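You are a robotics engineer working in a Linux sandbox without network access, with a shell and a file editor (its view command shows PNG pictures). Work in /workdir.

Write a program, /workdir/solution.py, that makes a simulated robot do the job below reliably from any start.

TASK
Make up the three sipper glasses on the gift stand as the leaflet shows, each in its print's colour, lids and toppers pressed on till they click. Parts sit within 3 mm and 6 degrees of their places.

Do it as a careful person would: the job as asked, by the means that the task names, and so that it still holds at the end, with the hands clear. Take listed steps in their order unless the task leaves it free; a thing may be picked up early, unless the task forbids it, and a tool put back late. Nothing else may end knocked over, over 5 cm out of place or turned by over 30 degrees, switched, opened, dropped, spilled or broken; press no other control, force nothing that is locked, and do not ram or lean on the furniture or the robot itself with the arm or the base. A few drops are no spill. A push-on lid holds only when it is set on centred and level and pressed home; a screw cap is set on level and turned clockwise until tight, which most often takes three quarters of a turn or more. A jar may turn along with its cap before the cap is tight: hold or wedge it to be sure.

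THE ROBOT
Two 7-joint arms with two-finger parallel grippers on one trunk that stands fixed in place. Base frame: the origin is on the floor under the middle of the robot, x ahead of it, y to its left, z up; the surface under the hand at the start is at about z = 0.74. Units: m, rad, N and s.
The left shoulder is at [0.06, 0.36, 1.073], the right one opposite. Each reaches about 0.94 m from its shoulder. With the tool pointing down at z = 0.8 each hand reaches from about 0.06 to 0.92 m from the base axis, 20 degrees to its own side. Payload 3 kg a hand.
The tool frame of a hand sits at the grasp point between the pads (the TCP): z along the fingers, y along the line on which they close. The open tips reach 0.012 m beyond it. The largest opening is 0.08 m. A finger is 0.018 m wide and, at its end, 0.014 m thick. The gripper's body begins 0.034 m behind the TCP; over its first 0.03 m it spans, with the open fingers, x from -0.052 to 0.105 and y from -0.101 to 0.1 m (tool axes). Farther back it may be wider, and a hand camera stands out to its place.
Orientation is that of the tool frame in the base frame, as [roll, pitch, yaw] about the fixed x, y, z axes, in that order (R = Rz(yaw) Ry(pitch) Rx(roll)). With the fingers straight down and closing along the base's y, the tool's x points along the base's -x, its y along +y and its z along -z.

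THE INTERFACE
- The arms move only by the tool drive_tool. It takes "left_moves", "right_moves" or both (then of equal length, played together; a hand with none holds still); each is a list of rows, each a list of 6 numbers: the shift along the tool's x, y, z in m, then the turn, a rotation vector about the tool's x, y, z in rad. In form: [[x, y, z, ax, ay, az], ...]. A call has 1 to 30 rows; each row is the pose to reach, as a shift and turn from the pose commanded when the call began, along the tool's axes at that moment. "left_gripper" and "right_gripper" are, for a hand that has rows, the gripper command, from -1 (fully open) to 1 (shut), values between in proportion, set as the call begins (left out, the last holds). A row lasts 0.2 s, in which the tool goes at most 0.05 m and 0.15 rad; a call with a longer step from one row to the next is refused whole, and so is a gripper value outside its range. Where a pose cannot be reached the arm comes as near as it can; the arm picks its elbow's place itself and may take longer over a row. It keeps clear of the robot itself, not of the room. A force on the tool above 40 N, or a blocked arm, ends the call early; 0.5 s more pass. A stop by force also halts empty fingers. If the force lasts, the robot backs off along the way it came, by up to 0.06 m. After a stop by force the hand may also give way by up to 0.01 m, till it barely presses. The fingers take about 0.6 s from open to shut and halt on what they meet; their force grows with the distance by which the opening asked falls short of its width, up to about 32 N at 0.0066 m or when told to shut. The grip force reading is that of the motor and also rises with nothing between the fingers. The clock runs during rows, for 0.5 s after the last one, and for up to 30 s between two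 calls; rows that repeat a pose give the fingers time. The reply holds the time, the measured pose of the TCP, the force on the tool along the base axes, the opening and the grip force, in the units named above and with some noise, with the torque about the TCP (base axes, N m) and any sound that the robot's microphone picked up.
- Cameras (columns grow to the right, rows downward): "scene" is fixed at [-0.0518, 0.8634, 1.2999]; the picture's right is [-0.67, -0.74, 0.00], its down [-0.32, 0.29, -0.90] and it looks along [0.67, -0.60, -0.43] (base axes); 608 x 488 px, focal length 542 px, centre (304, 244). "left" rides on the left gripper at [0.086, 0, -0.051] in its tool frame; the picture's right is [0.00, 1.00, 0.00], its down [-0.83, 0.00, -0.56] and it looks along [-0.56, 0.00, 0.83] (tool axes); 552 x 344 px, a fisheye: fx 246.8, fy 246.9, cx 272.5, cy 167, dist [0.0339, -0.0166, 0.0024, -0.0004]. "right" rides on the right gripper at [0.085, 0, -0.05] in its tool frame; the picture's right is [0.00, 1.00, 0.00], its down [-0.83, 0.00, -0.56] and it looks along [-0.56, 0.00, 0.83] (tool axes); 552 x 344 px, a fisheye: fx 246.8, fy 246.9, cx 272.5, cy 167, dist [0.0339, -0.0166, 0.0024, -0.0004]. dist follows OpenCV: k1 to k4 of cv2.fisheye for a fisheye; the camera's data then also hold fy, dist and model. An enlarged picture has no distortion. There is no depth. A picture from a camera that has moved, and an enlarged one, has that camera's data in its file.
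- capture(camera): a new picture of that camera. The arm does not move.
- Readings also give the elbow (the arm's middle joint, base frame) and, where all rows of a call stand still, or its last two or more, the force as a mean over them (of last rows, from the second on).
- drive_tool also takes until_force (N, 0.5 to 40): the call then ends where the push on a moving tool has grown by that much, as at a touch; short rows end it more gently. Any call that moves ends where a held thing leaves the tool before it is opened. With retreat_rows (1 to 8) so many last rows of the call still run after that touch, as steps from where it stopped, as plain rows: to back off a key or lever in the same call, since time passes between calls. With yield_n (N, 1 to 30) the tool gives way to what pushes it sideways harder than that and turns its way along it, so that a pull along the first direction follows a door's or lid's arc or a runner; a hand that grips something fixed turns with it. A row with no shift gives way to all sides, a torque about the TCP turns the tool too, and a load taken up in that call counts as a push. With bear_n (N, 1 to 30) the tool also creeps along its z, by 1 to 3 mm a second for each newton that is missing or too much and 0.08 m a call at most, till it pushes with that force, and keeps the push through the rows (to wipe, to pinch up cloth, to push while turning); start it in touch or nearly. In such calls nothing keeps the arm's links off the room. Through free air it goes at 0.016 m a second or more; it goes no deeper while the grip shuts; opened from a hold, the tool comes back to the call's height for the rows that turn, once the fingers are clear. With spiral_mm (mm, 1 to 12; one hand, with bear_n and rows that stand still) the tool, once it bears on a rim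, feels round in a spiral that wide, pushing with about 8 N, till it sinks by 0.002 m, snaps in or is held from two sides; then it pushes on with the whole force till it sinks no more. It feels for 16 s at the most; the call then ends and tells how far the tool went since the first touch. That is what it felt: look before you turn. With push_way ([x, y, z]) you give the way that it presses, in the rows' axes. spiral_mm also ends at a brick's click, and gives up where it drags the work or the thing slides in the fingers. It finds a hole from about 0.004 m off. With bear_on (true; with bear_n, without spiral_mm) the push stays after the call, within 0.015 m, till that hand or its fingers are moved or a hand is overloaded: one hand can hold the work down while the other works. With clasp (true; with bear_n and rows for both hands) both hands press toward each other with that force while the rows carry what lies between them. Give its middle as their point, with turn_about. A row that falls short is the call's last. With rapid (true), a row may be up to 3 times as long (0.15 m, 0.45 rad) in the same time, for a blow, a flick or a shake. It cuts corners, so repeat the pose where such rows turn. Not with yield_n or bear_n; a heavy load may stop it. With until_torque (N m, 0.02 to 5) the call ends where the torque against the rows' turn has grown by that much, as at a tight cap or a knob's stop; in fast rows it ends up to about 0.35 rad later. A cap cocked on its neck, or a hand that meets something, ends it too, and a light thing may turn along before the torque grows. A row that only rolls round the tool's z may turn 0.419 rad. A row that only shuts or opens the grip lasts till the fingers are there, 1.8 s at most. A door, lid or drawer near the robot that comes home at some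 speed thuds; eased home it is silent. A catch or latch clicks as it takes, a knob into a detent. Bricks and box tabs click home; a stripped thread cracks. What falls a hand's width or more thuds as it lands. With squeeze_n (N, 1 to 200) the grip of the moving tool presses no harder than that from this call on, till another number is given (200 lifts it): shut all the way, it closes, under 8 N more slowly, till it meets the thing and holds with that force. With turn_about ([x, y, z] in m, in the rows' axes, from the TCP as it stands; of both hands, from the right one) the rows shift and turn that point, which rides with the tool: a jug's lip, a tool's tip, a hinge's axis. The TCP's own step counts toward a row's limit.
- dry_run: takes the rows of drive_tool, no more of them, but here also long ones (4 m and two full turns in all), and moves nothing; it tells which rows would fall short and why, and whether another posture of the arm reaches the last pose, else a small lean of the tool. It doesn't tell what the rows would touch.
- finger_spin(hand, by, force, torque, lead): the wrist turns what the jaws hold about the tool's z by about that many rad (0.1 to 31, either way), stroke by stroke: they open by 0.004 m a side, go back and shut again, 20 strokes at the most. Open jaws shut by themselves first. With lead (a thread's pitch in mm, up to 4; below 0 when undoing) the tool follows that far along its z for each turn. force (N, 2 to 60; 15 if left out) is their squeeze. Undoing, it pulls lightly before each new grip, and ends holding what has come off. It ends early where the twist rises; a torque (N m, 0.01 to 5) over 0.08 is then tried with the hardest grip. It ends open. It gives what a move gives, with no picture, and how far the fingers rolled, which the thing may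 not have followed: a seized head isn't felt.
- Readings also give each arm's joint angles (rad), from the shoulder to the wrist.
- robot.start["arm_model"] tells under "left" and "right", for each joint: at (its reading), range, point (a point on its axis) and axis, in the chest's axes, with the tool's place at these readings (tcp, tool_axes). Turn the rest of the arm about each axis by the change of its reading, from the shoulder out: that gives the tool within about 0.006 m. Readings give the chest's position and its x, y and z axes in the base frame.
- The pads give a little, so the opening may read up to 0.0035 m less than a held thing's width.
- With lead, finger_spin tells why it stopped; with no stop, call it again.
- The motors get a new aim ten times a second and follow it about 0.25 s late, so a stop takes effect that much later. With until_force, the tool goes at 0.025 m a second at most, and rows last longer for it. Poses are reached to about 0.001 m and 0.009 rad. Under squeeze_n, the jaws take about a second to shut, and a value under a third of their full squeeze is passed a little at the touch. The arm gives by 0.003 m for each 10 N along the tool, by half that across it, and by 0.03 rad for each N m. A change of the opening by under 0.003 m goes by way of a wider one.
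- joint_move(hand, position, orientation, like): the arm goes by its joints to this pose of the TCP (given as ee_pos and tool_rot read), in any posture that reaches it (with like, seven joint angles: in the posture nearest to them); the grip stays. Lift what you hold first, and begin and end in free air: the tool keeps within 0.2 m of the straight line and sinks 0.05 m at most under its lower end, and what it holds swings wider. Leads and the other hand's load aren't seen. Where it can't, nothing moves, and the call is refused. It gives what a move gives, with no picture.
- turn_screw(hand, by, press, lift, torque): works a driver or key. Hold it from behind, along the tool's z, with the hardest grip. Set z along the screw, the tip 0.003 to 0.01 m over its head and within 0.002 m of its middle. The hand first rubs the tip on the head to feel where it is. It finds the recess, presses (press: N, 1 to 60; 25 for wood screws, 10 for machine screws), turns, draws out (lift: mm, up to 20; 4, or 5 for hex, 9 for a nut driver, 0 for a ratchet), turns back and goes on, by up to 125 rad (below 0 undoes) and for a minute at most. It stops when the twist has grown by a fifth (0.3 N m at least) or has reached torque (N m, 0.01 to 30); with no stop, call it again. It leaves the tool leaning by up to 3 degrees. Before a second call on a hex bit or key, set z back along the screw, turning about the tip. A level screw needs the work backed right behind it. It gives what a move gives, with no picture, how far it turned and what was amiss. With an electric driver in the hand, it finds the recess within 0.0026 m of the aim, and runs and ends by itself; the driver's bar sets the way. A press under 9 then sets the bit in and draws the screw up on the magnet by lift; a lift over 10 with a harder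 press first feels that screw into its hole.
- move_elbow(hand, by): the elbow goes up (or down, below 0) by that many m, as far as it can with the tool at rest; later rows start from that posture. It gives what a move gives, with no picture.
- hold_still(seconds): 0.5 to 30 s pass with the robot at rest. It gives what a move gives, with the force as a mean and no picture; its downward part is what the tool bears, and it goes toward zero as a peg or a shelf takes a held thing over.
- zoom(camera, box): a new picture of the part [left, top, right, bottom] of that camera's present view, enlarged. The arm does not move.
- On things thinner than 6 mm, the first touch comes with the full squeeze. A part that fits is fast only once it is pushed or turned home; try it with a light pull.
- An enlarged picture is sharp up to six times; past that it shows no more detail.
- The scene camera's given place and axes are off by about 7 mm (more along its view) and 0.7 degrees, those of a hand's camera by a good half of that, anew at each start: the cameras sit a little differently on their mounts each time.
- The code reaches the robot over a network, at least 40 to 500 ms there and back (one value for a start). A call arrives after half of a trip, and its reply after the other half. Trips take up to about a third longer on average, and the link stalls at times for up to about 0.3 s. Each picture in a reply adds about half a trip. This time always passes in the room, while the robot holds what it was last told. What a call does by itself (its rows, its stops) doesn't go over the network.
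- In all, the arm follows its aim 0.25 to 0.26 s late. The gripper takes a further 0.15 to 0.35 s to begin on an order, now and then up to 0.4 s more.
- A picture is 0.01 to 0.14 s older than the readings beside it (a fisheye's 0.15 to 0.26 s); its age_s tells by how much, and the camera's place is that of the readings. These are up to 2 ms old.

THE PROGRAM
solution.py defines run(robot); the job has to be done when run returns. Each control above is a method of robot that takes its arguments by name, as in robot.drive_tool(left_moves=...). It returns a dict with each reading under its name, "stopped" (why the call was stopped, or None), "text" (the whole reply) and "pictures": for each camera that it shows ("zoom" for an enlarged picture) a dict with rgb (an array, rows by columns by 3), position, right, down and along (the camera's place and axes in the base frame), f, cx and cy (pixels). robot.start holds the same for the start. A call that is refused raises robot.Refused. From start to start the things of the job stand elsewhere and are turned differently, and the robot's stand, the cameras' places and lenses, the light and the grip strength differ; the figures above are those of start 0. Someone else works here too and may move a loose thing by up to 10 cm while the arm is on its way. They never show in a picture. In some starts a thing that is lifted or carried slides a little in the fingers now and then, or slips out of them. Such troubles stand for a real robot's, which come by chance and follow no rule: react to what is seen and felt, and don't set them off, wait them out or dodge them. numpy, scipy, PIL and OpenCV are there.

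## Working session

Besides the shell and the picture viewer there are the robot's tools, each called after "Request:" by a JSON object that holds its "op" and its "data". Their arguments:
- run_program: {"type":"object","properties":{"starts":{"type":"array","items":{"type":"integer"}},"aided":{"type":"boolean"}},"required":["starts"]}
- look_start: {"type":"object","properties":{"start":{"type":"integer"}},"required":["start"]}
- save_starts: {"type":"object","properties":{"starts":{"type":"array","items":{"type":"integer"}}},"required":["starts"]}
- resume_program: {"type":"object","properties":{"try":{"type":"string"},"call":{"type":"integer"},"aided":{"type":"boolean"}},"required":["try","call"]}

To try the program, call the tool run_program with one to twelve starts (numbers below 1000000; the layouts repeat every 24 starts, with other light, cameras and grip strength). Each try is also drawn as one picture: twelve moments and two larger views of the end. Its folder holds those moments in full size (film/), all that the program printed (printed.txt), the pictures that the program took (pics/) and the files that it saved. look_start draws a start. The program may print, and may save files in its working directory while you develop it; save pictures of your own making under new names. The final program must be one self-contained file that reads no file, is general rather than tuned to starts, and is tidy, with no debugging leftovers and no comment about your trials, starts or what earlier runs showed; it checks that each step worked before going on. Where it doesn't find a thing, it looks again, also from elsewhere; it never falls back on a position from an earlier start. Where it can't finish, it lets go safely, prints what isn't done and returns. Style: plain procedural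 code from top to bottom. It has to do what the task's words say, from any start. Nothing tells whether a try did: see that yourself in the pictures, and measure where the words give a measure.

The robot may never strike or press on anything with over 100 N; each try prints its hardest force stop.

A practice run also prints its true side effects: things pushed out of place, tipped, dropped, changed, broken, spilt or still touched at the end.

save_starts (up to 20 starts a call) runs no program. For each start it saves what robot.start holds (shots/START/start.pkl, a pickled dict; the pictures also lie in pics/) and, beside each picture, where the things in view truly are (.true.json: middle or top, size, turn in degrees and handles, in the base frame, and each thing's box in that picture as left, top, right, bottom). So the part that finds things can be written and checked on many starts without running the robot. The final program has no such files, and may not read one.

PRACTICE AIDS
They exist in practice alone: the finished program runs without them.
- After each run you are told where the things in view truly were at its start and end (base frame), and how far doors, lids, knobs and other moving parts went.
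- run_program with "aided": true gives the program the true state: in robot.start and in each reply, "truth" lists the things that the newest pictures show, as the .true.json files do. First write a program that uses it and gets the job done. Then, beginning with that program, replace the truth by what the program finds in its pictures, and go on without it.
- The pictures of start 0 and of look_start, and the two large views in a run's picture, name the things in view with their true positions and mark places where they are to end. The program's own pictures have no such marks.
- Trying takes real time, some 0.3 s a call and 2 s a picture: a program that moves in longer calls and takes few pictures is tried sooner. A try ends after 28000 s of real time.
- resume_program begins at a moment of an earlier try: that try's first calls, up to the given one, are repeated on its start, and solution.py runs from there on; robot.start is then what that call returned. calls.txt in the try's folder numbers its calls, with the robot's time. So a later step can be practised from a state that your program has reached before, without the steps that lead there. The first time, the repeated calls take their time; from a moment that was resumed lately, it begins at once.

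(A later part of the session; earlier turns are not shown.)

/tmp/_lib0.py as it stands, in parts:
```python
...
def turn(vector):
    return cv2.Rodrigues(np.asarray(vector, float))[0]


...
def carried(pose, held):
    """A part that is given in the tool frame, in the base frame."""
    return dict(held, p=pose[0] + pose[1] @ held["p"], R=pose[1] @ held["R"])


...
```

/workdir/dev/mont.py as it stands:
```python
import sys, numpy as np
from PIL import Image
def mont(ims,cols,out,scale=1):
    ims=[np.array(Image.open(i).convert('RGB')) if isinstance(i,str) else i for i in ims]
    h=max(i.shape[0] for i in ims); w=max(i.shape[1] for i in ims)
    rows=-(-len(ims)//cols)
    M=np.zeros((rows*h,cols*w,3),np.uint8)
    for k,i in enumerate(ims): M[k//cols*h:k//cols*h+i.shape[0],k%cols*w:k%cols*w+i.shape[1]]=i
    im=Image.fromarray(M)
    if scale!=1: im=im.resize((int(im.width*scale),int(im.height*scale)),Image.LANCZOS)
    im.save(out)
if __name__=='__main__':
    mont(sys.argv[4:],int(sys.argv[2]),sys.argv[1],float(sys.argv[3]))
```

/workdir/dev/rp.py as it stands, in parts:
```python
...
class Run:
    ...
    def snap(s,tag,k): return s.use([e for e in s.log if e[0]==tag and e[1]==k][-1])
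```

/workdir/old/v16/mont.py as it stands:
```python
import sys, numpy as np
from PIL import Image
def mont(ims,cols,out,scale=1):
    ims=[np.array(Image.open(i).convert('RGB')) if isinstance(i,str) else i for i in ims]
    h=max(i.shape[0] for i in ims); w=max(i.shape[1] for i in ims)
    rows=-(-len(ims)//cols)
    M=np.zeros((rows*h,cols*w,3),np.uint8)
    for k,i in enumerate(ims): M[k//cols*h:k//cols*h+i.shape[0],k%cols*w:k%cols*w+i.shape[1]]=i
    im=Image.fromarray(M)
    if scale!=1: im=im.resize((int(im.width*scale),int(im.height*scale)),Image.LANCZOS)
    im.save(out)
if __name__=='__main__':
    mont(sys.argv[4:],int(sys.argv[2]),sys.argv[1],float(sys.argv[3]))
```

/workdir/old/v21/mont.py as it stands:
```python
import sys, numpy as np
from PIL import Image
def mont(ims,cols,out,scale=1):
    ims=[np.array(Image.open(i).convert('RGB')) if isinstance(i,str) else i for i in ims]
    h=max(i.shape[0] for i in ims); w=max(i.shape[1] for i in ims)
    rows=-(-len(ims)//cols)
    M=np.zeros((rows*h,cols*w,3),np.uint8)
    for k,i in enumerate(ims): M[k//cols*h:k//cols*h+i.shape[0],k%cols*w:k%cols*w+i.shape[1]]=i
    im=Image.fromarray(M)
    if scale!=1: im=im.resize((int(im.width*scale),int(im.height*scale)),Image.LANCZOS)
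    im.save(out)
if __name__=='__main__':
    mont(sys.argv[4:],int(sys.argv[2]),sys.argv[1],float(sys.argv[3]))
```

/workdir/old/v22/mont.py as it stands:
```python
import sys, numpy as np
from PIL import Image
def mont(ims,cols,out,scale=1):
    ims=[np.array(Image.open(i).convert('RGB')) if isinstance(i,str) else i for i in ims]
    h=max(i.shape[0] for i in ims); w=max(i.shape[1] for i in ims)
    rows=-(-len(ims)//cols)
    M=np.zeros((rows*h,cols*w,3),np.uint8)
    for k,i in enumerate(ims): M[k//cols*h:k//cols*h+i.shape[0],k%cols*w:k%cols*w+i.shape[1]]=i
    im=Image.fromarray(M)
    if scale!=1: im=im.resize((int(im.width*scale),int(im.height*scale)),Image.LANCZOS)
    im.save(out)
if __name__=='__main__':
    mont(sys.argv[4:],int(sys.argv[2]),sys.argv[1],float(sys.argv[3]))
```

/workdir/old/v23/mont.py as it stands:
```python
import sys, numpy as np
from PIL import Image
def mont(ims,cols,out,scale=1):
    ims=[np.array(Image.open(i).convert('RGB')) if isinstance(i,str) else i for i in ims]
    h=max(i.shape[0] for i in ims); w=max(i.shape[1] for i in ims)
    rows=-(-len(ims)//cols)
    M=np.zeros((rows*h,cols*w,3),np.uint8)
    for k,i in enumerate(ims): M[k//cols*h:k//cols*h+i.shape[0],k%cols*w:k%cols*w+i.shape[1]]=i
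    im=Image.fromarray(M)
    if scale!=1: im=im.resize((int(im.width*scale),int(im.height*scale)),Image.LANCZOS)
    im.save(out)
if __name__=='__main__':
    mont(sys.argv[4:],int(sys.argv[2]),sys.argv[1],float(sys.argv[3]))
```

```bash
cd /workdir; cat dev/p4.py; cat dev/rp.py
```

```text
# ------------------------------------------------------------------ planning the moves

# For each kind: the height on its axis where it is gripped, the band that the pads may touch, its width.
GRIPS = {"boot": (0.011, (-0.010, 0.0105), 0.0574), "glass": (0.029, (-0.036, 0.043), 0.0498),
         "lid": (0.0075, (-0.002, 0.0089), 0.053), "straw": (0.056, (-0.066, 0.065), 0.0081),
         "topper": (0.005, (0.0017, 0.0084), 0.026)}
# What each kind is set on, in the leaflet's order, and how deep a part goes into or over each of these.
SEATS = {"boot": "stand", "glass": "boot", "lid": "glass", "straw": "lid", "topper": "straw"}
DEPTHS = {"stand": 0.0066, "boot": 0.019, "glass": 0.007, "lid": 0.0904, "straw": 0.010, "holder": 0.030}
# The tilts (degrees) at which each kind may be let go on the table, each with the tilt that it settles to.
RELEASES = {"boot": {0: 0, 20: 0, 40: 0, 90: 90, 105: 90, 180: 180}, "glass": {0: 0, 90: 90, 180: 180},
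            "lid": {0: 0, 20: 0, 40: 0, 90: 90, 100: 90, 180: 180}, "straw": {90: 90},
            "topper": {0: 0, 20: 0, 72: 72, 92: 72, 110: 72, 180: 180}}
PITCHES = sorted(range(-170, 181, 10), key=abs)
STAND = ("stand", None)
ORDER = list(itertools.product(SEATS, COLOURS))
FOREARM = np.array([[[0, 0.3], [-0.06, 0.06], [0, 0]]])  # the flat core of the forearm, from the wrist on
SPARE = 0.011  # how much wider than a part the fingers open
MARGINAL = 100  # the cost of a pose that will do if need be, but that no plan may count on


def others(*keys):
    return [part for key, part in state["things"].items() if key not in keys]


def obstacles(*keys):
    """Points on all that is known to stand on the table, these things left out."""
    return np.vstack([state["leaflet"]] + [surface(part) for part in others(*keys)])


def seated(key, below, support):
    """The part as it is to sit on that support."""
    kind, colour = key
    mouth = support["p"] + support["R"] @ [POCKETS[colour] * (kind == "boot"), 0, SHAPES[below[0]][:, 5].max()]
    middle = mouth + UP * (half_height(kind) - DEPTHS[below[0]])
    along = turn(UP * heading(state["things"][STAND]["R"][:, 0]))
    return dict(thing(kind, colour, middle, along), on=below, mouth=mouth, yaw_step=60 if kind == "topper" else 15)


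def home(key):
    """The part as it is to sit in the finished set."""
    below = STAND if key[0] == "boot" else (SEATS[key[0]], key[1])
    return seated(key, below, state["things"][below] if below in state["done"] | {STAND} else home(below))


def carried(pose, held):
    """A part that is given in the tool frame, in the base frame."""
    return dict(held, p=pose[0] + pose[1] @ held["p"], R=pose[1] @ held["R"])


def in_hand(pose, part):
    return dict(part, p=(part["p"] - pose[0]) @ pose[1], R=pose[1].T @ part["R"])


def box_distances(pose, boxes, points):
    low, high = np.float32(boxes).T[..., None]
    q = np.float32(pose[1].T @ points.T - (pose[0] @ pose[1])[:, None])
    q = q[:, ((q > low.min(1) - 0.09) & (q < high.max(1) + 0.09)).all(0)].copy()[:, None]
    outside = np.maximum(np.maximum(low - q, q - high), 0)
    return np.sqrt((outside * outside).sum(0).min(1, initial=1))


def room(hand, pose, gap, points):
    """How far the fingers, and the rest of the hand and the forearm, stay from the points and the furniture."""
    distances = box_distances(pose, hand_boxes(gap), points)
    joint = wrist(hand, *pose)
    forearm = box_distances((joint, forearm_axes(hand, *pose)), FOREARM, points)[0] - 0.052
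    corners = hand_corners(pose, gap)[6:].reshape(-1, 3)
    _, far, right, left = state["table"]
    return distances[:6].min(), min(distances[6:].min(), forearm, (corners[:, 2] - ground(corners)).min(),
                                    far + 0.02 - corners[:, 0].max(), corners[:, 1].min() - right + 0.025,
                                    joint[1] - right - 0.04, left + 0.12 - corners[:, 1].max())


def pose_cost(hand, pose, gap, points):
    """How awkward and tight a pose is; infinite where it is out of reach or hits something."""
    p, R = pose
    if R[2, 2] > -0.33 or not reaches(hand, p, R):
        return np.inf
    fingers, body = room(hand, pose, gap, points)
    if fingers < 0.0005 or body < 0.002:
        return np.inf
    return (3 * max(0, 1 - fingers / 0.008) + 3 * max(0, 1 - body / 0.025) + (angle(R[:, 2], -UP) / 50) ** 2
            + 0.15 * (wrist_turn(hand, p, R) + 0.3) ** 2 + 20 * max(0, abs(stretch(hand, p, R) - 0.475) - 0.195)
            + 4 * max(0, wrist_twist(hand, p, R) - 0.5) + 4 * max(0, -SIDE[hand] * p[1])
            + 3 * sum(is_near(pose, tried, 0.02, 20) for tried in state["failed"])
            + MARGINAL * (R[2, 2] > -0.45 or fingers < 0.0015 or body < 0.006))


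def cheapest(hand, options, bound):
    """Of (cost, pose) pairs under the bound, the cheapest one that the arm can take."""
    ranked = sorted((option for option in options if option[0] < bound), key=lambda option: option[0])
    return next((option for option in ranked[:6] if can_take(hand, option[1])), (np.inf, None))


def grip_places(hand, part, R):
    """Places for the tool on the part's axis, and a little short of it if the arm is stretched."""
    height = GRIPS[part["kind"]][0]
    long_and_fallen = part["kind"] in ("glass", "straw") and tilt(part) > 45
    for share in (1, 0.5, 0, -0.5, -1) if long_and_fallen else (1,):
        p = part["p"] + share * height * part["R"][:, 2]
        inward = R @ unit((shoulder(hand) - p) @ R * [1, 0, 1])
        for short in {np.clip(1.2 * (stretch(hand, p, R) - ARM_REACH + spare), 0, 0.02) for spare in (0.001, 0.008)}:
            yield 3 * (share < 1) + abs(share) * (share < 1), p + short * inward


def grip_poses(hand, part, pitch):
    """Tool poses that hold the part at this pitch to its axis, with the fingertips just clear of the ground."""
    _, band, width = GRIPS[part["kind"]]
    axis, petals = part["R"][:, 2], part["kind"] == "topper"
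    frame = part["R"] if petals else turn(shortest_turn(UP, axis)) @ turn(UP * heading(axis))
    touched = part["p"] + np.linspace(*band, 40)[:, None] * axis
    skin, foot = surface(part), part["p"][2] - drop(part["kind"], part["R"])
    pocket_rim = foot + (DEPTHS["stand"] + 0.001) * (part["kind"] == "boot" and tilt(part) < 10)
    for yaw in range(0, 360, 30 if petals else 10):
        R = frame @ tool(np.radians(yaw), pitch)
        if R[2, 2] > -0.55 or abs(R[2, 1]) > 0.42:
            continue
        for cost, p in grip_places(hand, part, R):
            corners = hand_corners((p, R), width + SPARE)[:6]
            floor = np.maximum(pocket_rim, foot + (foot < (TABLE + MAT) / 2) * (ground(corners) - TABLE))
            pose = raised((p, R), max(0, (floor + 0.0015 - corners[..., 2]).max()))
            x, _, z = ((touched - pose[0]) @ R).T
            purchase = np.minimum(0.009 - abs(x), 0.009 - abs(z - 0.003)).max()
            if purchase > 0.0018 - 0.09 * width and box_distances(pose, hand_boxes(OPEN)[6:], skin).min() > 0.003:
                yield cost + 500 * max(0, 0.005 - purchase) + 2 * abs(R[2, 1]) + 1.5 * (petals and yaw % 60 > 0), pose


def put_poses(held, goal):
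    """Tool poses that bring the held part to the goal's place and tilt, at each yaw that the goal allows."""
    axis = FINGERS_DOWN @ held["R"][:, 2]
    base = turn(turn(UP * heading(axis))[:, 1] * np.radians(tilt(goal) - angle(axis, UP))) @ FINGERS_DOWN
    pointer = 2 if 45 < tilt(goal) < 135 else 0
    first = heading(goal["R"][:, pointer]) - heading(base @ held["R"][:, pointer])
    for yaw in range(0, 360, goal["yaw_step"]):
        R = turn(UP * (first + np.radians(yaw))) @ base
        yield goal["p"] - R @ held["p"], R


def best_put(hand, held, goal, points, bound=np.inf):
    gap = GRIPS[held["kind"]][2] + SPARE
    floor = (goal["p"][2] - drop(goal["kind"], goal["R"]) if "on" in goal else ground(goal["p"])) - 0.005
    return cheapest(hand, [(pose_cost(hand, pose, gap, points) + MARGINAL * (stretch(hand, *pose) > 0.708), pose)
                           for pose in put_poses(held, goal)
                           if pose[1][2, 2] < -0.33 and hand_corners(pose, gap)[:6, :, 2].min() > floor], bound)


def lying(key, spot, lean, yaw=0.0):
    """The part on the ground at this spot, leaning by so many degrees toward the yaw."""
    R = turn(UP * yaw) @ turn([0, np.radians(lean), 0])
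    return dict(thing(*key, np.r_[spot[:2], ground(spot) + drop(key[0], R)], R), yaw_step=15)


def free_spots(key, points):
    """Level spots of the table with room around them, for either hand and for both."""
    spots = CELLS[::5, ::5][on_table(CELLS[::5, ::5], 0.06)]
    spots = spots[np.ptp(ground(spots[:, None] + 0.05 * circle(16)), axis=1) == 0]
    tall = np.vstack([points[points[:, 2] > MAT + 0.03]] + [surface(home(("lid", name))) for name in COLOURS])
    size = max(radius(key[0]), half_height(key[0]))
    free, wide = (KDTree(cloud[:, :2]).query(spots[:, :2])[0] - size for cloud in (points, tall))
    target = home(key)["p"]
    merit = np.minimum(free, 0.05) + np.minimum(wide, 0.13) - 0.05 * np.linalg.norm(spots - target, axis=1)
    able = {hand for hand in HANDS if np.linalg.norm(target - shoulder(hand)) < 0.88} or set(HANDS)
    chosen = []
    for hands in (HANDS, HANDS[:1], HANDS[1:]) * 2:
        handy = [abs(np.linalg.norm((spots - shoulder(hand))[:, :2], axis=1) - 0.56) < 0.16 for hand in hands]
        good = np.all([free > 0.012] + [np.linalg.norm(spots - spot, axis=1) > 0.08 for spot in chosen] + handy, 0)
        if good.any() and able & set(hands):
            chosen.append(spots[good][merit[good].argmax()])
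    return chosen


def rests(key, points):
    """Free places where the part can be set down for a better grip, each with what the detour costs."""
    places, lean_now = [], tilt(state["things"][key])
    again = 5 * state["detours"] * (lean_now < 45)
    for name, holder in state["things"].items():
        if key[0] == "straw" and name[0] == "holder":
            users = [other for other, part in state["things"].items()
                     if other != name and np.linalg.norm((part["p"] - holder["p"])[:2]) < 0.018]
            if users in ([], [key]):
                places.append((5 + again + MARGINAL * len(users), seated(key, name, holder)))
    for rank, spot in enumerate(free_spots(key, points)):
        for lean, settled in RELEASES[key[0]].items():
            no_gain = settled > max(45, lean_now - 45)
            rest = dict(lying(key, spot, lean), settled=settled)
            rest["p"][2] += 0.014 * (key[0] == "straw")  # the fingertips may reach the table before a straw does
            places.append((5 + again + rank / 4 + settled / 15 + abs(lean - settled) / 10 + MARGINAL * no_gain, rest))
    return places


def aiming_cost(part, pitch):
    """What it costs to line a part up with its seat when it is held at this pitch; a long one may hide the seat."""
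    hidden = MARGINAL * (part["kind"] in ("glass", "straw") and pitch > 35)
    return hidden if part["kind"] == "glass" and tilt(part) > 45 else hidden + (pitch / 13) ** 2


def shows_its_tip(held):
    """A straw has to be held near its top for the camera to look down on its tip."""
    return held["kind"] != "straw" or held["p"] @ held["R"][:, 2] < -0.02


def moves(part, goals, hands, points):
    """Ever better ways to take the part to one of the goals: a hand, a grip and a pose to put it down."""
    gap, bound = GRIPS[part["kind"]][2] + SPARE, MARGINAL
    for pitch, hand in itertools.product(PITCHES, hands):
        detours = [detour + aiming_cost(part, pitch) * ("on" in goal) for detour, goal in goals]
        cost, pose = cheapest(hand, [(cost + pose_cost(hand, pose, gap, points), pose)
                                     for cost, pose in grip_poses(hand, part, pitch)], bound - min(detours, default=0))
        for detour, (_, goal) in zip(detours, goals):
            if cost + detour < bound and ("on" not in goal or shows_its_tip(in_hand(pose, part))):
                put_cost, put = best_put(hand, in_hand(pose, part), goal, points, bound - cost - detour)
                if put:
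                    bound = cost + detour + put_cost
                    yield dict(key=(part["kind"], part["colour"]), hand=hand, pose=pose, goal=goal, put=put)


def can_move(key, hands):
    points = obstacles(key)
    goals = [(0, rest) for _, rest in rests(key, points)] + [(0, home(key))]
    return any(moves(state["things"][key], goals, hands, points))


def plan(key, early, hands):
    """The best move that gets the part on; failing that, one to a spot from where there is such a move."""
    part, points = state["things"][key], obstacles(key)
    places = rests(key, points)
    relays = [(cost, rest) for cost, rest in places if cost < MARGINAL and not (early and "on" in rest)]
    onward = [(0, home(key))] + relays
    jobs = list(moves(part, relays if early else onward, hands, points))
    if not jobs and can_move(key, hands):
        alike = [rest for _, rest in places if "on" not in rest and abs(tilt(rest) - rest["settled"]) < 1
                 and (abs(tilt(rest) - tilt(part)) < 45 or key[0] == "straw")]
        for rest, yaw in itertools.product(alike, np.radians([0, 45, -45, 90, -90, 180] if tilt(part) < 135 else [0])):
            rest = dict(rest, R=turn(UP * yaw) @ rest["R"], yaw_step=360 if tilt(part) < 135 else 15)
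            useful = any(moves(lying(key, rest["p"], rest["settled"], yaw), onward, HANDS, points))
            if useful and (jobs := list(moves(part, [(0, rest)], hands, points))):
                break
    return jobs[-1] if jobs else None


def could_move(key, done=(), gone=()):
    """Whether the part could be moved with some of the others in their places and some out of the way."""
    now = state["things"]
    state["things"] = {name: home(name) if name in done else part for name, part in now.items() if name not in gone}
    free = can_move(key, HANDS)
    state["things"] = now
    return free


def boxed_in(key):
    """Whether the part would be out of reach once those before it stand in their places."""
    number = ORDER.index(key)
    return not could_move(key, done=ORDER[:number], gone=ORDER[number + 1:])


def in_the_way(key):
    """The loose part that has to be moved before this one can be, or None."""
    things = state["things"]
    loose = [None] + sorted(set(ORDER) - state["done"] - {key},
                            key=lambda other: np.linalg.norm(things[other]["p"] - things[key]["p"]))
    return next((other for count, other in enumerate(loose) if could_move(key, gone=loose[:count + 1])), None)


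def is_free(hand, pose, gap, points, held=None, margin=0.015):
    """Whether the hand and what it holds keep this margin at the pose."""
    if held:
        skin = surface(held)
        if box_distances(pose, np.array([[skin.min(0), skin.max(0)]]).transpose(0, 2, 1), points)[0] < margin:
            return False
        if (pose[0] + skin @ pose[1].T)[:, 2].min() < MAT + margin:
            return False
    return pose[0][2] > MAT + 0.015 + margin and min(room(hand, pose, gap, points)) > margin


def lifted(hand, pose, gap, points, held=None, margin=0.015):
    """The pose, raised until it is free."""
    while pose[0][2] < 1.1 and not is_free(hand, pose, gap, points, held, margin):
        pose = raised(pose, 0.004)
    return pose


def travel(hand, goal, gap=None, held=None):
    """Go to the goal over all that is in the way; a held part stays low, so that it can't fall far. True on arrival."""
    start = measured(hand)
    points = obstacles(held and (held["kind"], held["colour"]))
    inner, height = state["table"][2] + 0.11, min(start[0][2], HIGH)
    least = (min if held else max)(height, goal[0][2])
    corners = [(np.r_[p[0], max(p[1], limit), least], R)
               for (p, R), limit in ((start, -1), (start, inner), (goal, inner), (goal, -1))]
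    way, heights = corners[:1] + poses_through(hand, corners, 0.03), []
    for pose in way:
        pose = within_reach(hand, *raised(pose, max(0, height - least)))
        heights.append(lifted(hand, pose, max(gap or 0, finger_gap(hand)), points, held)[0][2])
        height = heights[-1] - 0.03
    apart = abs(np.arange(len(way))[:, None] - np.arange(len(way)))
    heights = (heights - 0.03 * np.maximum(apart - 1, 0)).max(1)
    way = [within_reach(hand, *raised(pose, height - least)) for pose, height in zip(way, heights)]
    if move(hand, way, gap) and raise_elbow(hand):
        return is_near(measured(hand), goal, 0.002, 1) or move(hand, [goal])
    if not raise_elbow(hand):
        move(hand, way[np.argmin([np.linalg.norm(p - measured(hand)[0]) for p, _ in way])::-1])
    return False
"""replay helper: r=Run('015_start2'); tag,args=r.snap(51)"""
from dv import *
from PIL import Image
class Run:
    def __init__(s,name,g=None):
        s.g=g or lib('p1','p2','p3','p4','p5'); s.dir=f'/workdir/runs/{name}/'
        d=pickle.load(open(s.dir+'log.pkl','rb')); s.log=d['log']; s.state=d['state']
        s.files=sorted(glob.glob(s.dir+'pics/*zoom*.png'),key=lambda f:int(os.path.basename(f).split('_')[0]))
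        s.g['state'].clear(); s.g['state'].update(s.state); s.g['state'].setdefault('failed',[])
        s.g['can_take']=lambda *a:True
    def pic(s,p):
        return s.g['develop'](dict(p,rgb=np.array(Image.open(s.files[p['n']]).convert('RGB'))))
    def full(s,x):
        if isinstance(x,dict) and 'axes' in x and 'n' in x: return s.pic(x)
        if isinstance(x,(list,tuple)): return type(x)(map(s.full,x))
        return x
    def snaps(s,tag): return [e for e in s.log if e[0]==tag]
    def use(s,e):
        a,st=pickle.loads(e[2]); s.g['state'].update(st); return s.full(a)
    def snap(s,tag,k): return s.use([e for e in s.log if e[0]==tag and e[1]==k][-1])
```

```bash
cd /workdir; W=170 ./an 025 58 40; grep -n "pink" runs/025_start58/log.txt | head -20 | cut -c1-170; cat dev/dbg.py | head -120
```

```text
94 mount left True [-1.8 7. 2.9] [ 0.11 -0.2 -0.07] n 8 res [0.3 0.7 1.6] pur boot sc53 tilt0.9 at [0.547 0.38 0.761] [0.54 0.38 0.76]
134 mount right True [1.6 2.1 1.4] [ 0.2 -0.36 -0.6 ] n 8 res [0.2 1.1 2.3] yel lid sc64 tilt1.5 at [ 0.592 -0.091 0.757] [ 0.59 -0.09 0.76]
410 !! grip pin glass sc27 tilt13.0 at [0.656 0.186 0.828] shift [-10.4 -0.1 6.9] turn 12.6 d025
418 !! PUSH glass pink False 0.0 [-0.1 -1.6 22.6] 
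426 !! PUSH glass pink False 0.0 [-0.2 -1. 23.5] 
434 !! PUSH glass pink False 1.0 [ 0.6 -1.7 23.8] 
438 !! grip pin glass sc36 tilt16.4 at [0.59 0.186 0.818] shift [11.6 2.1 8.5] turn 16.3 d033
454 !! PUSH glass pink False 0.0 [ 0.6 -1.7 10.7] 
465 !! PUSH glass pink False -2.0 [-1.3 0.2 12.9] 
502 !! examine left None d047
502 !! no job glass yellow
584 !! stock [ 0.49 1.18 -0.51 0.682] missing [] s-:59 lpu:68 lpi:66 lye:71 spu:61 spi:53 sye:53 tpu:50/179 tpi:47 tye:48 gye:80
976 !! grip pur topper sc43 tilt109.9 at [ 0.551 -0.252 0.785] shift [-2.8 0.3 -1.3] turn 0.3 d082
983 ! set down topper purple True tilt 110 [ 1.1 0.6 -0.6]
1008 !! examine left pur topper sc65 tilt61.1 at [ 0.556 -0.26 0.753] moved 11.4 d084
1035 ! set down topper purple True tilt 0 [-0.4 -1.1 2.1]
1193 ! END 15 pics 138 dry 138 elbow 2 jm 26 MB 465
23: 621  243 PICK ('boot', 'pink') 
25: 671  266   picked ('boot', 'pink') left -10/0 > -7/0 ('stand', None) gap 0.0548 off [-0.5  0.1  0.6] held [-1.5  0.  12. ]
30: 723  279   PUSH ('boot', 'pink') True 0.0 [ 0.7 -0.8  0.7] 
50:1047  384 PICK ('glass', 'pink') 
52:1092  406   picked ('glass', 'pink') left -14/0 > -20/0 ('boot', 'pink') gap 0.0495 off [ 0.2 -0.4 -0.1] held [ 0.2  0.  28.9]
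57:1142  418 !! PUSH ('glass', 'pink') False 0.0 [-0.1 -1.6 22.6] 
60:1170  426 !! PUSH ('glass', 'pink') False 0.0 [-0.2 -1.  23.5] 
63:1201  434 !! PUSH ('glass', 'pink') False 1.0 [ 0.6 -1.7 23.8] 
70:1279  454 !! PUSH ('glass', 'pink') False 0.0 [ 0.6 -1.7 10.7] 
75:1318  465 !! PUSH ('glass', 'pink') False -2.0 [-1.3  0.2 12.9] 
80:1369  482   PUSH ('glass', 'pink') True 0.0 [ 0.5 -0.2  0.4] 
107:1881  682 PICK ('lid', 'pink') 
109:1928  705   picked ('lid', 'pink') right -64/0 > -11/0 ('glass', 'pink') gap 0.0523 off [ 0.7 -0.5  0.6] held [-0.2  0.   8.1]
114:1986  723   PUSH ('lid', 'pink') True 0.0 [-0.2 -0.4  0.1] snap
133:2236  831 PICK ('straw', 'pink') 
135:2272  854   picked ('straw', 'pink') right -19/0 > -20/0 ('lid', 'pink') gap 0.0074 off [-1.   0.  -0.3] held [-1.   0.  55.7]
139:2330  874   PUSH ('straw', 'pink') True 0.0 [ 0.3  0.9 -2.3] 
170:2794 1091 PICK ('topper', 'pink') 
172:2829 1115   picked ('topper', 'pink') left 43/-10 > -44/-9 ('straw', 'pink') gap 0.0258 off [ 0.6 -0.7 -0. ] held [-3.4  0.   8.4]
177:2862 1131   PUSH ('topper', 'pink') True 0.0 [ 0.3 -0.3  0.5] snap
# ---- development wrappers
import time as _time, pickle as _pickle, traceback as _tb
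np.set_printoptions(precision=4, suppress=True, linewidth=200)
_D = dict(n=0, t0=_time.time(), truth=[], log=[], k=0, out=open('log.txt', 'w'))
_KIND = {'glass boot': 'boot', 'sipper lid': 'lid', 'straw topper': 'topper', 'straw': 'straw', 'sipper glass': 'glass', 'gift stand': 'stand'}
_STANDS = {0: [0.61, 0.184], 1: [0.705, 0.213], 2: [0.716, 0.192], 3: [0.785, 0.153], 4: [0.614, 0.17], 5: [0.4, 0.213], 6: [0.622, 0.183], 7: [0.817, 0.185], 8: [0.723, 0.165], 9: [0.616, 0.085], 10: [0.599, 0.18], 11: [0.511, 0.202]}
_DROPS = {}
def _p(*a):
    print('%4d %4d' % (_time.time() - _D['t0'], state['reply'].get('clock', 0)), *a, file=_D['out'], flush=True)
def _truth(part):
    c = [t for t in _D['truth'] if [v for k, v in _KIND.items() if t['name'].endswith(k)][:1] == [part['kind']] and (part['kind'] in ('glass', 'stand') or t['name'].startswith(part['colour']))]
    return min(c, key=lambda t: np.linalg.norm(t['centre'] - part['p'])) if c else None
def _err(part):
    if part is None: return 'None'
    t = _truth(part)
    s = '%s %s sc%d tilt%.1f' % ((part['colour'] or '-')[:3], part['kind'], 100 * part.get('score', 0), tilt(part))
    return s + (' err%s/%d' % (((part['p'] - t['centre'] - UP * .003 * (part['kind'] == 'stand')) * 1000).round(1), t['tilt']) if t else ' at %s' % part['p'].round(3))
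def _save(tag, pictures, parts, known=()):
    ims = []
    for pic in pictures:
        im = np.clip(pic['rgb'] * 1.25, 0, 255).astype(np.uint8)
        for part in parts:
            if part:
                for u in outline(pic, part, known)[1]: cv2.circle(im, (int(u[0] * 8), int(u[1] * 8)), 6, (0, 255, 0), -1, cv2.LINE_AA, 3)
        ims.append(cv2.resize(im, (552, 552)))
    _D['k'] += 1
    cv2.imwrite('d%03d_%s.jpg' % (_D['k'], tag), np.hstack(ims)[..., ::-1])
    return 'd%03d' % _D['k']
def _light(x):
    if isinstance(x, dict) and 'rgb' in x: return {k: v for k, v in x.items() if k in ('position', 'axes', 'f', 'cx', 'cy', 'hand', 'pose', 'gap', 'n', 'truth')}
    if isinstance(x, (list, tuple)): return type(x)(map(_light, x))
    return x
def _snap(tag, *a):
    _D['log'].append((tag, _D['k'] + 1, _pickle.dumps((_light(a), {k: state[k] for k in ('things', 'done', 'mount_error', 'table') if k in state}))))
def _wrap(name):
    def deco(f):
        g = globals()[name]
        globals()[name] = lambda *a, **k: f(g, *a, **k)
    return deco
def _watch(truth):
    cur = _D.get('key')
    for t in truth:
        if 'glass' == t['name'].split()[-1] or 'centre' not in t: continue
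        old = _D.setdefault('seen', {}).get(t['name'])
        twins = sum(u['name'] == t['name'] for u in truth) > 1 or 'holder' in t['name']
        if old is not None and not twins and np.linalg.norm(np.subtract(old['centre'], t['centre'])) > 0.004:
            mine = any(t['name'].startswith(k[1]) and t['name'].endswith(k[0]) for k in _D.get('touched', []))
            if not mine: _p('!! TRUTH moved', t['name'], old['centre'], '>', t['centre'], t['tilt'])
        _D['seen'][t['name']] = t
class _Rob:
    def __init__(s, r): s.r = r; s.start = r.start; s.Refused = r.Refused
    def __getattr__(s, n):
        def call(**k):
            try: r = getattr(s.r, n)(**k)
            except s.Refused as e: _p('!! refused', n, str(e)[:150]); raise
            if n == 'zoom': _D['truth'] = r.get('truth', []); _watch(_D['truth'])
            if isinstance(r, dict) and 'right_elbow' in r:
                for h in HANDS:
                    q = np.array(r[h + '_joint angles']); e = r[h + '_elbow']
                    if h == 'right' and e[1] < -0.43 or abs(q[2]) > 1.2:
                        if _D.get('elb', -99) < r['clock'] - 15: _p('!  elbow', n, h, e, q.round(1), r[h + '_ee_pos'])
                        _D['elb'] = r['clock']
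            if n in ('move_elbow', 'joint_move'): _D[n] = _D.get(n, 0) + 1
            if 'leant' in r.get('text', '') if isinstance(r, dict) else 0: _p('!! leant', r['text'][r['text'].index('leant') - 30:][:90])
            if n in ('move_elbow', 'joint_move') and r['stopped']: _p('!!', n, r['stopped'][:120])
            if n == 'dry_run': _D['dry'] = _D.get('dry', 0) + 1
            if n == 'drive_tool' and (r['stopped'] and 'as was asked' not in r['stopped'] or r.get('heard', 'snap') != 'snap'): _p('!! drive:', (r['stopped'] or '')[:160], r.get('heard', ''))
            return r
        return call
@_wrap('zoom')
def _(g, *a):
    pic = g(*a); pic['n'] = _D['n']; pic['truth'] = _D['truth']; _D['n'] += 1; _D['log'].append(('pic', pic['n'], _light(pic))); return pic
@_wrap('move')
def _(g, hand, way, *a, **k):
    r = g(hand, way, *a, **k)
    if not r: _p('!! move failed', hand, way[-1][0].round(3), measured(hand)[0].round(3), 'gap', finger_gap(hand), state['reply']['text'][:0])
    return r
@_wrap('go_to_view')
def _(g, *a):
    r = g(*a)
    if not r: _p('!! no view')
    return r
_ls = least_squares
def least_squares(f, x, **k):
    r = _ls(f, x, **k); _D['res'] = abs(f(r.x)); _D['x'] = r.x; return r
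@_wrap('measure_mount')
def _(g, hand, target):
    r = g(hand, target); e = _D['x']
    _p('mount' if r else '!! mount', hand, r, (e[:3] * 1000).round(1), np.degrees(e[3:6]).round(2), 'n', (len(_D['res']) - 7) // 4, 'res', np.percentile(_D['res'], [50, 90, 100]).round(1), _err(dict(target, p=e[6:])), target['p'].round(2)); return r
@_wrap('find_painted')
def _(g, pictures):
    _snap('stock', pictures); g(pictures)
@_wrap('find_glasses')
def _(g, pictures):
    _snap('glasses', pictures); g(pictures); miss = [k for k in ORDER if k not in state['things']]
    _p('!! stock' if miss or _D.get('key') else 'stock', np.array(state['table']), 'missing', miss, ' '.join('%s%s:%d%s' % (k[0][0], (k[1] or '-')[:2], 100 * v.get('score', 0), '/%d' % tilt(v) if tilt(v) > 8 else '') for k, v in state['things'].items() if k not in state['done'] and k[0] != 'holder'))
@_wrap('print_marks')
def _(g, *a):
    r = g(*a); _p('   marks', r.round()); return r
@_wrap('examine')
def _(g, hand, part, R, known):
    r = g(hand, part, R, known); _snap('examine', r[1], part, known, r[0]); far = r[0] is None or np.linalg.norm(r[0]['p'] - part['p']) > 0.008
    _p('!! examine' if far else '  examine', hand, _err(r[0]), 'moved %.1f' % (1000 * np.linalg.norm(r[0]['p'] - part['p'])) if r[0] else '', r[1] and _save('examine', r[1], [r[0] or part], around(part, known))); return r
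def _desc(h, P):
    return '%d/%d' % (np.degrees(wrist_turn(h, *P)), angle(P[1][:, 2], -UP) * np.sign(P[1][2, 0]))
@_wrap('approach')
def _(g, key, early):
    _D['key'] = key; _p('PICK', key, 'early' * early); _snap('pick', key); job = g(key, early)
    if not job: _p('!! no job', key)
    return job
@_wrap('grip')
def _(g, job):
    _D.setdefault('touched', []).append(job['key']); _snap('job', job); r = g(job); h = job['hand']
    _p('  picked' if r else '!! pick failed', job['key'], h, _desc(h, job['pose']), '>', _desc(h, job['put']), job['goal'].get('on', 'rest%d' % tilt(job['goal'])), 'gap', finger_gap(h), 'off', ((measured(h)[0] - job['pose'][0]) * 1000).round(1), 'held', (job['held']['p'] * 1000).round(1) if 'held' in job else '')
    return r
@_wrap('check_grip')
def _(g, job, pic):
    held = job['held']; g(job, pic); new = job['held']; _snap('grip', pic, held, new); part = carried(measured(job['hand']), new)
    odd = new is held or np.linalg.norm(new['p'] - held['p']) > 0.003 or angle(new['R'][:, 2], held['R'][:, 2]) > 3
    _p('!! grip' if odd else '  grip', _err(part), 'shift', ((new['p'] - held['p']) * 1000).round(1), 'turn %.1f' % angle(new['R'][:, 2], held['R'][:, 2]), _save('grip', [pic], [part]))
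```

```bash
cd /workdir; sed -n 50,82p runs/025_start58/log.txt | cut -c1-170; python3 dev/mont.py /tmp/m.png 3 0.8 runs/025_start58/d025* runs/025_start58/d027* runs/025_start58/d033*; ls runs/025_start58/d02[3-9]* runs/025_start58/d03[0-9]*
```

```text
1047  384 PICK ('glass', 'pink') 
1075  394   examine left pin glass sc82 tilt0.1 at [0.577 0.579 0.784] moved 0.5 d024
1092  406   picked ('glass', 'pink') left -14/0 > -20/0 ('boot', 'pink') gap 0.0495 off [ 0.2 -0.4 -0.1] held [ 0.2  0.  28.9]
1107  410 !! grip pin glass sc27 tilt13.0 at [0.656 0.186 0.828] shift [-10.4  -0.1   6.9] turn 12.6 d025
1107  410   support pin boot sc72 tilt0.3 at [0.6   0.179 0.764] shift [-0.3  0.2 -0.2] d026
1127  414   grip pin glass sc30 tilt0.7 at [0.6   0.179 0.823] shift [ 0.1 -0.6  0.3] turn 0.6 d027
1127  414   support pin boot sc37 tilt0.3 at [0.6   0.179 0.764] shift [-0.  -0.1 -0.1] d028
1142  418 !! PUSH ('glass', 'pink') False 0.0 [-0.1 -1.6 22.6] 
1155  421   grip pin glass sc28 tilt1.1 at [0.599 0.18  0.824] shift [ 1.4 -0.2 -0.6] turn 1.0 d029
1156  421   support pin boot sc35 tilt0.4 at [0.6   0.179 0.764] shift [0.  0.  0.1] d030
1170  426 !! PUSH ('glass', 'pink') False 0.0 [-0.2 -1.  23.5] 
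1185  429   grip pin glass sc25 tilt1.0 at [0.6   0.181 0.824] shift [ 0.7  1.1 -0.8] turn 0.8 d031
1185  429   support pin boot sc38 tilt0.3 at [0.6   0.179 0.764] shift [-0.  0.  0.] d032
1201  434 !! PUSH ('glass', 'pink') False 1.0 [ 0.6 -1.7 23.8] 
1220  438 !! grip pin glass sc36 tilt16.4 at [0.59  0.186 0.818] shift [11.6  2.1  8.5] turn 16.3 d033
1220  438   support pin boot sc71 tilt0.4 at [0.6   0.179 0.764] shift [-0.  -0.  -0.1] d034
1240  443   grip pin glass sc39 tilt0.4 at [0.65  0.191 0.838] shift [ 0.7  1.  -0. ] turn 0.4 d035
1240  443   support pin boot sc72 tilt0.4 at [0.598 0.18  0.764] shift [-1.8  0.6  0.1] d036
1258  447   grip pin glass sc37 tilt0.8 at [0.598 0.181 0.822] shift [ 0.9  1.3 -0.1] turn 1.1 d037
1258  447   support pin boot sc58 tilt0.5 at [0.598 0.18  0.764] shift [ 0.  0. -0.] d038
1279  454 !! PUSH ('glass', 'pink') False 0.0 [ 0.6 -1.7 10.7] 
1294  456   grip pin glass sc48 tilt2.9 at [0.598 0.181 0.825] shift [ 1.   1.  -1.2] turn 2.9 d039
1294  456   support pin boot sc55 tilt1.0 at [0.598 0.18  0.765] shift [-0.   0.3  0.7] d040
1305  459   grip pin glass sc82 tilt1.3 at [0.598 0.18  0.824] shift [ 0.1  0.3 -0.2] turn 1.3 d041
1305  459   support pin boot sc49 tilt1.2 at [0.598 0.181 0.765] shift [0.  0.4 0.6] d042
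1318  465 !! PUSH ('glass', 'pink') False -2.0 [-1.3  0.2 12.9] 
1332  470   grip pin glass sc80 tilt0.7 at [0.645 0.196 0.841] shift [ 0.4 -0.2  0.1] turn 0.5 d043
1332  470   support pin boot sc72 tilt0.5 at [0.599 0.18  0.764] shift [ 0.3 -0.4 -1.2] d044
1347  474   grip pin glass sc81 tilt0.2 at [0.599 0.181 0.822] shift [ 0.5 -0.1 -0.2] turn 0.2 d045
1347  474   support pin boot sc63 tilt0.5 at [0.599 0.18  0.764] shift [ 0.  -0.  -0.2] d046
1369  482   PUSH ('glass', 'pink') True 0.0 [ 0.5 -0.2  0.4] 
1381  486   sits True pin glass sc91 tilt0.2 at [0.599 0.18  0.799] off [-0.1 -0.4  0.4]
1391  490 PICK ('glass', 'yellow') 
runs/025_start58/d023_support.jpg
runs/025_start58/d024_examine.jpg
runs/025_start58/d025_grip.jpg
runs/025_start58/d026_support.jpg
runs/025_start58/d027_grip.jpg
runs/025_start58/d028_support.jpg
runs/025_start58/d029_grip.jpg
runs/025_start58/d030_support.jpg
runs/025_start58/d031_grip.jpg
runs/025_start58/d032_support.jpg
runs/025_start58/d033_grip.jpg
runs/025_start58/d034_support.jpg
runs/025_start58/d035_grip.jpg
runs/025_start58/d036_support.jpg
runs/025_start58/d037_grip.jpg
runs/025_start58/d038_support.jpg
runs/025_start58/d039_grip.jpg
```

View /tmp/m.png

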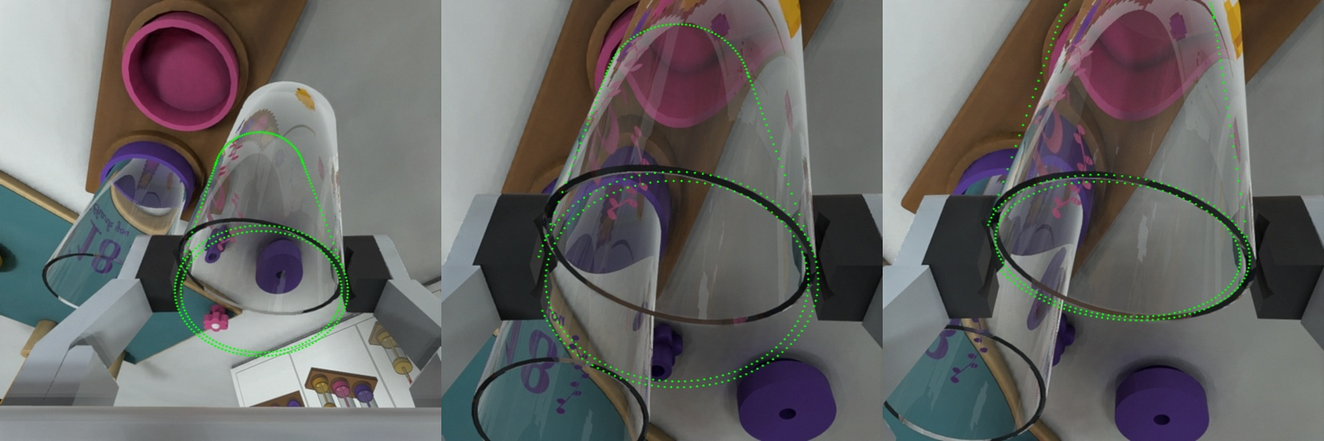

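```bash
cd /workdir; cat runs/02[45]_start*/log.txt | grep -E " grip [a-z]{3} " | python3 -c "
import sys,re,collections,numpy as np
d=collections.defaultdict(list)
for l in sys.stdin:
    m=re.search(r'grip \w+ (\w+) sc(\d+)',l); d[m[1]].append(int(m[2]))
for k,v in d.items(): print(k,len(v),np.percentile(v,[0,2,5,10,25,50,90]).round())
"
grep -E " grip [a-z]{3} " runs/02[345]_start*/log.txt | awk '{for(i=1;i<=NF;i++) if($i ~ /^sc[0-9]+$/){s=substr($i,3)+0; k=$(i-1)}; if((k=="glass"&&s<60)||(s<36)) print}' | cut -c6-150 | head -50
cat > /tmp/t1.py <<'E'
from rp import *
import time
r=Run('025_start58'); g=r.g
for k in (25,27,33,35,37,39):
    pic,held,new=r.snap('grip',k)
    pose=pic['pose']; turn=g['turn']; carried=g['carried']
    t=time.time()
    guesses=[carried((pose[0],pose[1]@turn(np.radians([a,b,0]))),held) for a in range(-15,16,3) for b in range(-24,25,3)]
    shifts=g['grid'](0.008,0.001)[:,[0,2,1]]@pose[1].T
    part=g['best_match']([pic],guesses,shifts,[1.5,.7,2,3,3,6],[],pose[1])
    h=g['in_hand'](pose,part)
    print(k,round(part['score'],2),(h['p']*1000).round(1),h['R'][:,2].round(3),'was',(held['p']*1000).round(1),held['R'][:,2].round(3),time.time()-t)
E
./py /tmp/t1.py
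```

```text
boot 125 [45. 46. 48. 49. 52. 55. 61.]
glass 162 [25. 31. 39. 47. 64. 75. 82.]
lid 137 [44. 59. 61. 64. 66. 70. 76.]
straw 65 [32. 33. 35. 37. 42. 48. 62.]
topper 140 [28. 32. 34. 38. 41. 45. 51.]
023_start12/log.txt:1153  748   grip pur glass sc57 tilt0.3 at [0.874 0.106 0.849] shift [ 0.2  0.2 -0.1] turn 0.2 d020
023_start12/log.txt:1293  806 !! grip pin glass sc47 tilt76.3 at [0.552 0.07  0.78 ] shift [-1.8 -1.  14.5] turn 13.9 d025
023_start12/log.txt:1304  809   grip pin glass sc36 tilt90.8 at [0.549 0.068 0.782] shift [ 1.6 -1.2 -0.5] turn 1.3 d026
023_start13/log.txt: 862  536   grip pin glass sc52 tilt0.5 at [0.628 0.075 0.822] shift [-0.3 -0.3  0.3] turn 0.5 d028
023_start16/log.txt:1622  927   grip pur topper sc34 tilt1.6 at [0.646 0.252 0.918] shift [ 0.2 -2.1 -0.6] turn 1.6 d063
023_start16/log.txt:1631  930   grip pur topper sc35 tilt0.1 at [0.665 0.21  0.905] shift [ 0.4  0.1 -0.4] turn 0.2 d065
023_start17/log.txt: 619  429   grip pur glass sc55 tilt0.5 at [0.568 0.312 0.821] shift [ 0.3 -1.3  1.5] turn 0.5 d020
023_start17/log.txt:1892 1144   grip yel topper sc34 tilt0.8 at [0.671 0.091 0.911] shift [-1.3  1.5  0.8] turn 0.8 d080
023_start18/log.txt:1549  908   grip yel straw sc35 tilt0.6 at [0.669 0.103 0.921] shift [-0.2 -1.3  0.4] turn 0.4 d062
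023_start19/log.txt: 992  580   grip pin glass sc48 tilt91.3 at [0.77  0.451 0.804] shift [-0.3 -0.9  0.7] turn 1.2 d030
023_start19/log.txt:1005  584   grip pin glass sc50 tilt89.5 at [0.77 0.45 0.79] shift [-0.1  0.4 -0.2] turn 0.1 d031
024_start22/log.txt:1988 1092   grip pin topper sc30 tilt0.4 at [0.616 0.281 0.919] shift [ 0.3 -0.7 -0.8] turn 0.2 d068
024_start22/log.txt:1997 1097   grip pin topper sc34 tilt0.9 at [0.645 0.242 0.904] shift [0.8 0.3 0.1] turn 0.8 d070
024_start36/log.txt:1469  754   grip pin glass sc51 tilt90.5 at [0.548 0.071 0.794] shift [1.3 1.1 0.2] turn 0.5 d028
024_start36/log.txt:1480  758   grip pin glass sc50 tilt90.1 at [0.55  0.071 0.78 ] shift [0.1 0.  0.5] turn 0.0 d029
024_start36/log.txt:2493 1377   grip yel straw sc33 tilt1.4 at [0.676 0.196 0.927] shift [-2.6  1.   1. ] turn 1.6 d067
024_start36/log.txt:2594 1447   grip pur topper sc34 tilt1.0 at [0.883 0.197 0.914] shift [ 0.2  1.1 -0.5] turn 0.8 d071
024_start36/log.txt:2896 1643   grip yel topper sc32 tilt1.3 at [0.675 0.205 0.911] shift [0.4 0.8 0.1] turn 1.5 d086
024_start38/log.txt: 811  410   grip pin glass sc49 tilt1.0 at [0.507 0.121 0.853] shift [ 0.9 -0.5 -0.5] turn 1.0 d025
024_start38/log.txt: 824  414   grip pin glass sc42 tilt1.2 at [0.54  0.094 0.823] shift [ 0.3  0.2 -0.6] turn 1.2 d027
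024_start38/log.txt: 847  421 !! grip pin glass sc48 tilt0.5 at [0.541 0.094 0.813] shift [ 8.4 -0.3  4.4] turn 0.7 d029
024_start38/log.txt: 868  430 !! grip pin glass sc43 tilt9.9 at [0.533 0.088 0.83 ] shift [-10.7   0.2   5.1] turn 9.8 d031
024_start38/log.txt: 882  435 !! grip pin glass sc39 tilt6.5 at [0.547 0.097 0.827] shift [ 1.4  0.2 -7.7] turn 6.6 d033
024_start38/log.txt: 893  438   grip pin glass sc49 tilt0.7 at [0.506 0.12  0.854] shift [ 0.3  0.2 -0.2] turn 0.7 d035
024_start38/log.txt: 905  441 !! grip pin glass sc56 tilt0.5 at [0.543 0.095 0.815] shift [ 7.7 -0.2  3.7] turn 0.8 d037
024_start38/log.txt: 928  449 !! grip pin glass sc39 tilt6.1 at [0.534 0.089 0.829] shift [-10.9   0.4   4.7] turn 6.0 d039
024_start38/log.txt: 937  452 !! grip pin glass sc43 tilt6.1 at [0.548 0.099 0.826] shift [ 3.4 -0.3 -8.7] turn 5.9 d041
024_start38/log.txt: 948  455   grip pin glass sc43 tilt1.3 at [0.507 0.12  0.853] shift [-0.4 -0.1  0.7] turn 1.2 d043
024_start38/log.txt: 959  458 !! grip pin glass sc57 tilt0.5 at [0.543 0.095 0.815] shift [ 6.9 -0.1  3.6] turn 0.6 d045
024_start38/log.txt: 987  466 !! grip pin glass sc38 tilt2.8 at [0.536 0.089 0.828] shift [-9.2  0.3  3.4] turn 2.8 d047
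024_start38/log.txt: 997  469 !! grip pin glass sc48 tilt2.3 at [0.545 0.097 0.817] shift [ 7.7  0.6 -2.1] turn 2.4 d049
024_start38/log.txt:1007  472 !! grip pin glass sc43 tilt14.7 at [0.533 0.088 0.831] shift [-13.   -0.2   4.3] turn 14.4 d051
024_start38/log.txt:1020  476 !! grip pin glass sc47 tilt16.9 at [0.552 0.1   0.824] shift [ 8.1  0.  -9.8] turn 17.1 d053
024_start38/log.txt:1033  480   grip pin glass sc47 tilt1.0 at [0.668 0.006 0.813] shift [-1.7  0.7  2. ] turn 0.7 d055
024_start38/log.txt:1042  483   grip pin glass sc55 tilt1.0 at [0.671 0.012 0.799] shift [ 0.7 -0.6 -1.3] turn 0.8 d056
024_start39/log.txt:2717 1458   grip yel straw sc32 tilt1.5 at [ 0.715 -0.016  0.923] shift [-1.9  0.1  1. ] turn 1.2 d084
024_start39/log.txt:2981 1624   grip yel topper sc32 tilt1.0 at [ 0.709 -0.032  0.913] shift [-0.1 -0.2 -1. ] turn 0.5 d098
024_start43/log.txt:1101  491   grip pin glass sc56 tilt90.0 at [0.77  0.43  0.804] shift [ 0.1 -0.2  0.5] turn 0.1 d028
024_start43/log.txt:1107  494   grip pin glass sc59 tilt89.7 at [0.769 0.43  0.789] shift [ 0.1  0.3 -0. ] turn 0.3 d029
025_start48/log.txt:2224  858   grip yel straw sc35 tilt0.6 at [0.656 0.112 0.924] shift [0.  0.7 0.2] turn 0.4 d058
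025_start52/log.txt:1676  610   grip pur straw sc33 tilt0.2 at [0.684 0.092 0.923] shift [ 0.6 -0.9  0.2] turn 0.2 d050
025_start53/log.txt:1063  402   grip pur glass sc58 tilt89.7 at [ 0.449 -0.052  0.803] shift [ 0.6 -1.3  1.6] turn 0.6 d020
025_start54/log.txt:2555 1019   grip yel topper sc28 tilt2.1 at [0.66  0.249 0.917] shift [ 0.6  1.4 -1.7] turn 2.2 d077
025_start55/log.txt:2565 1046   grip pin topper sc32 tilt2.1 at [0.631 0.069 0.779] shift [ 0.2 -0.2 -0.9] turn 1.8 d069
025_start56/log.txt:2706 1090   grip pin topper sc34 tilt0.2 at [0.721 0.165 0.906] shift [ 0.2 -0.1 -0.4] turn 0.0 d077
025_start57/log.txt:2316  875 !! grip pur glass sc43 tilt75.3 at [0.451 0.031 0.787] shift [-1.7  0.4 10. ] turn 14.6 d043
025_start57/log.txt:2325  878   grip pur glass sc48 tilt88.6 at [0.451 0.03  0.78 ] shift [-2.   0.5  0.7] turn 1.6 d044
025_start57/log.txt:2414  924   grip pur glass sc54 tilt0.5 at [0.583 0.195 0.855] shift [-1.3 -0.2  1.4] turn 0.5 d046
025_start57/log.txt:2606 1020 !! grip yel glass sc50 tilt75.2 at [0.453 0.05  0.786] shift [-2.5 -0.7  9.4] turn 14.8 d056
025_start57/log.txt:2622 1024   grip yel glass sc50 tilt90.9 at [0.449 0.05  0.781] shift [ 0.7 -0.2 -0. ] turn 0.6 d057
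25 0.36 [-0.8  2.6 35.7] [ 0.112 -0.096 -0.989] was [ 0.2  0.  28.9] [-0.001 -0.    -1.   ] 0.43598413467407227
27 0.84 [ 5.1  6.  41.3] [-0.061 -0.177 -0.982] was [-10.2  -0.1  35.8] [ 0.218 -0.001 -0.976] 0.5690929889678955
33 0.78 [ 6.6  6.2 41.7] [-0.09  -0.173 -0.981] was [-8.   0.2 34.6] [ 0.211 -0.038 -0.977] 0.45125818252563477
35 0.81 [ 6.1  5.6 41.8] [-0.088 -0.17  -0.981] was [ 3.6  2.2 43.1] [-0.067 -0.088 -0.994] 0.6137020587921143
37 0.84 [ 6.3  5.9 41.7] [-0.088 -0.168 -0.982] was [ 4.3  3.2 43. ] [-0.073 -0.092 -0.993] 0.4828033447265625
39 0.52 [ 1.7  7.  44.3] [-0.083 -0.174 -0.981] was [ 5.2  4.5 42.9] [-0.086 -0.106 -0.991] 0.49794864654541016
```

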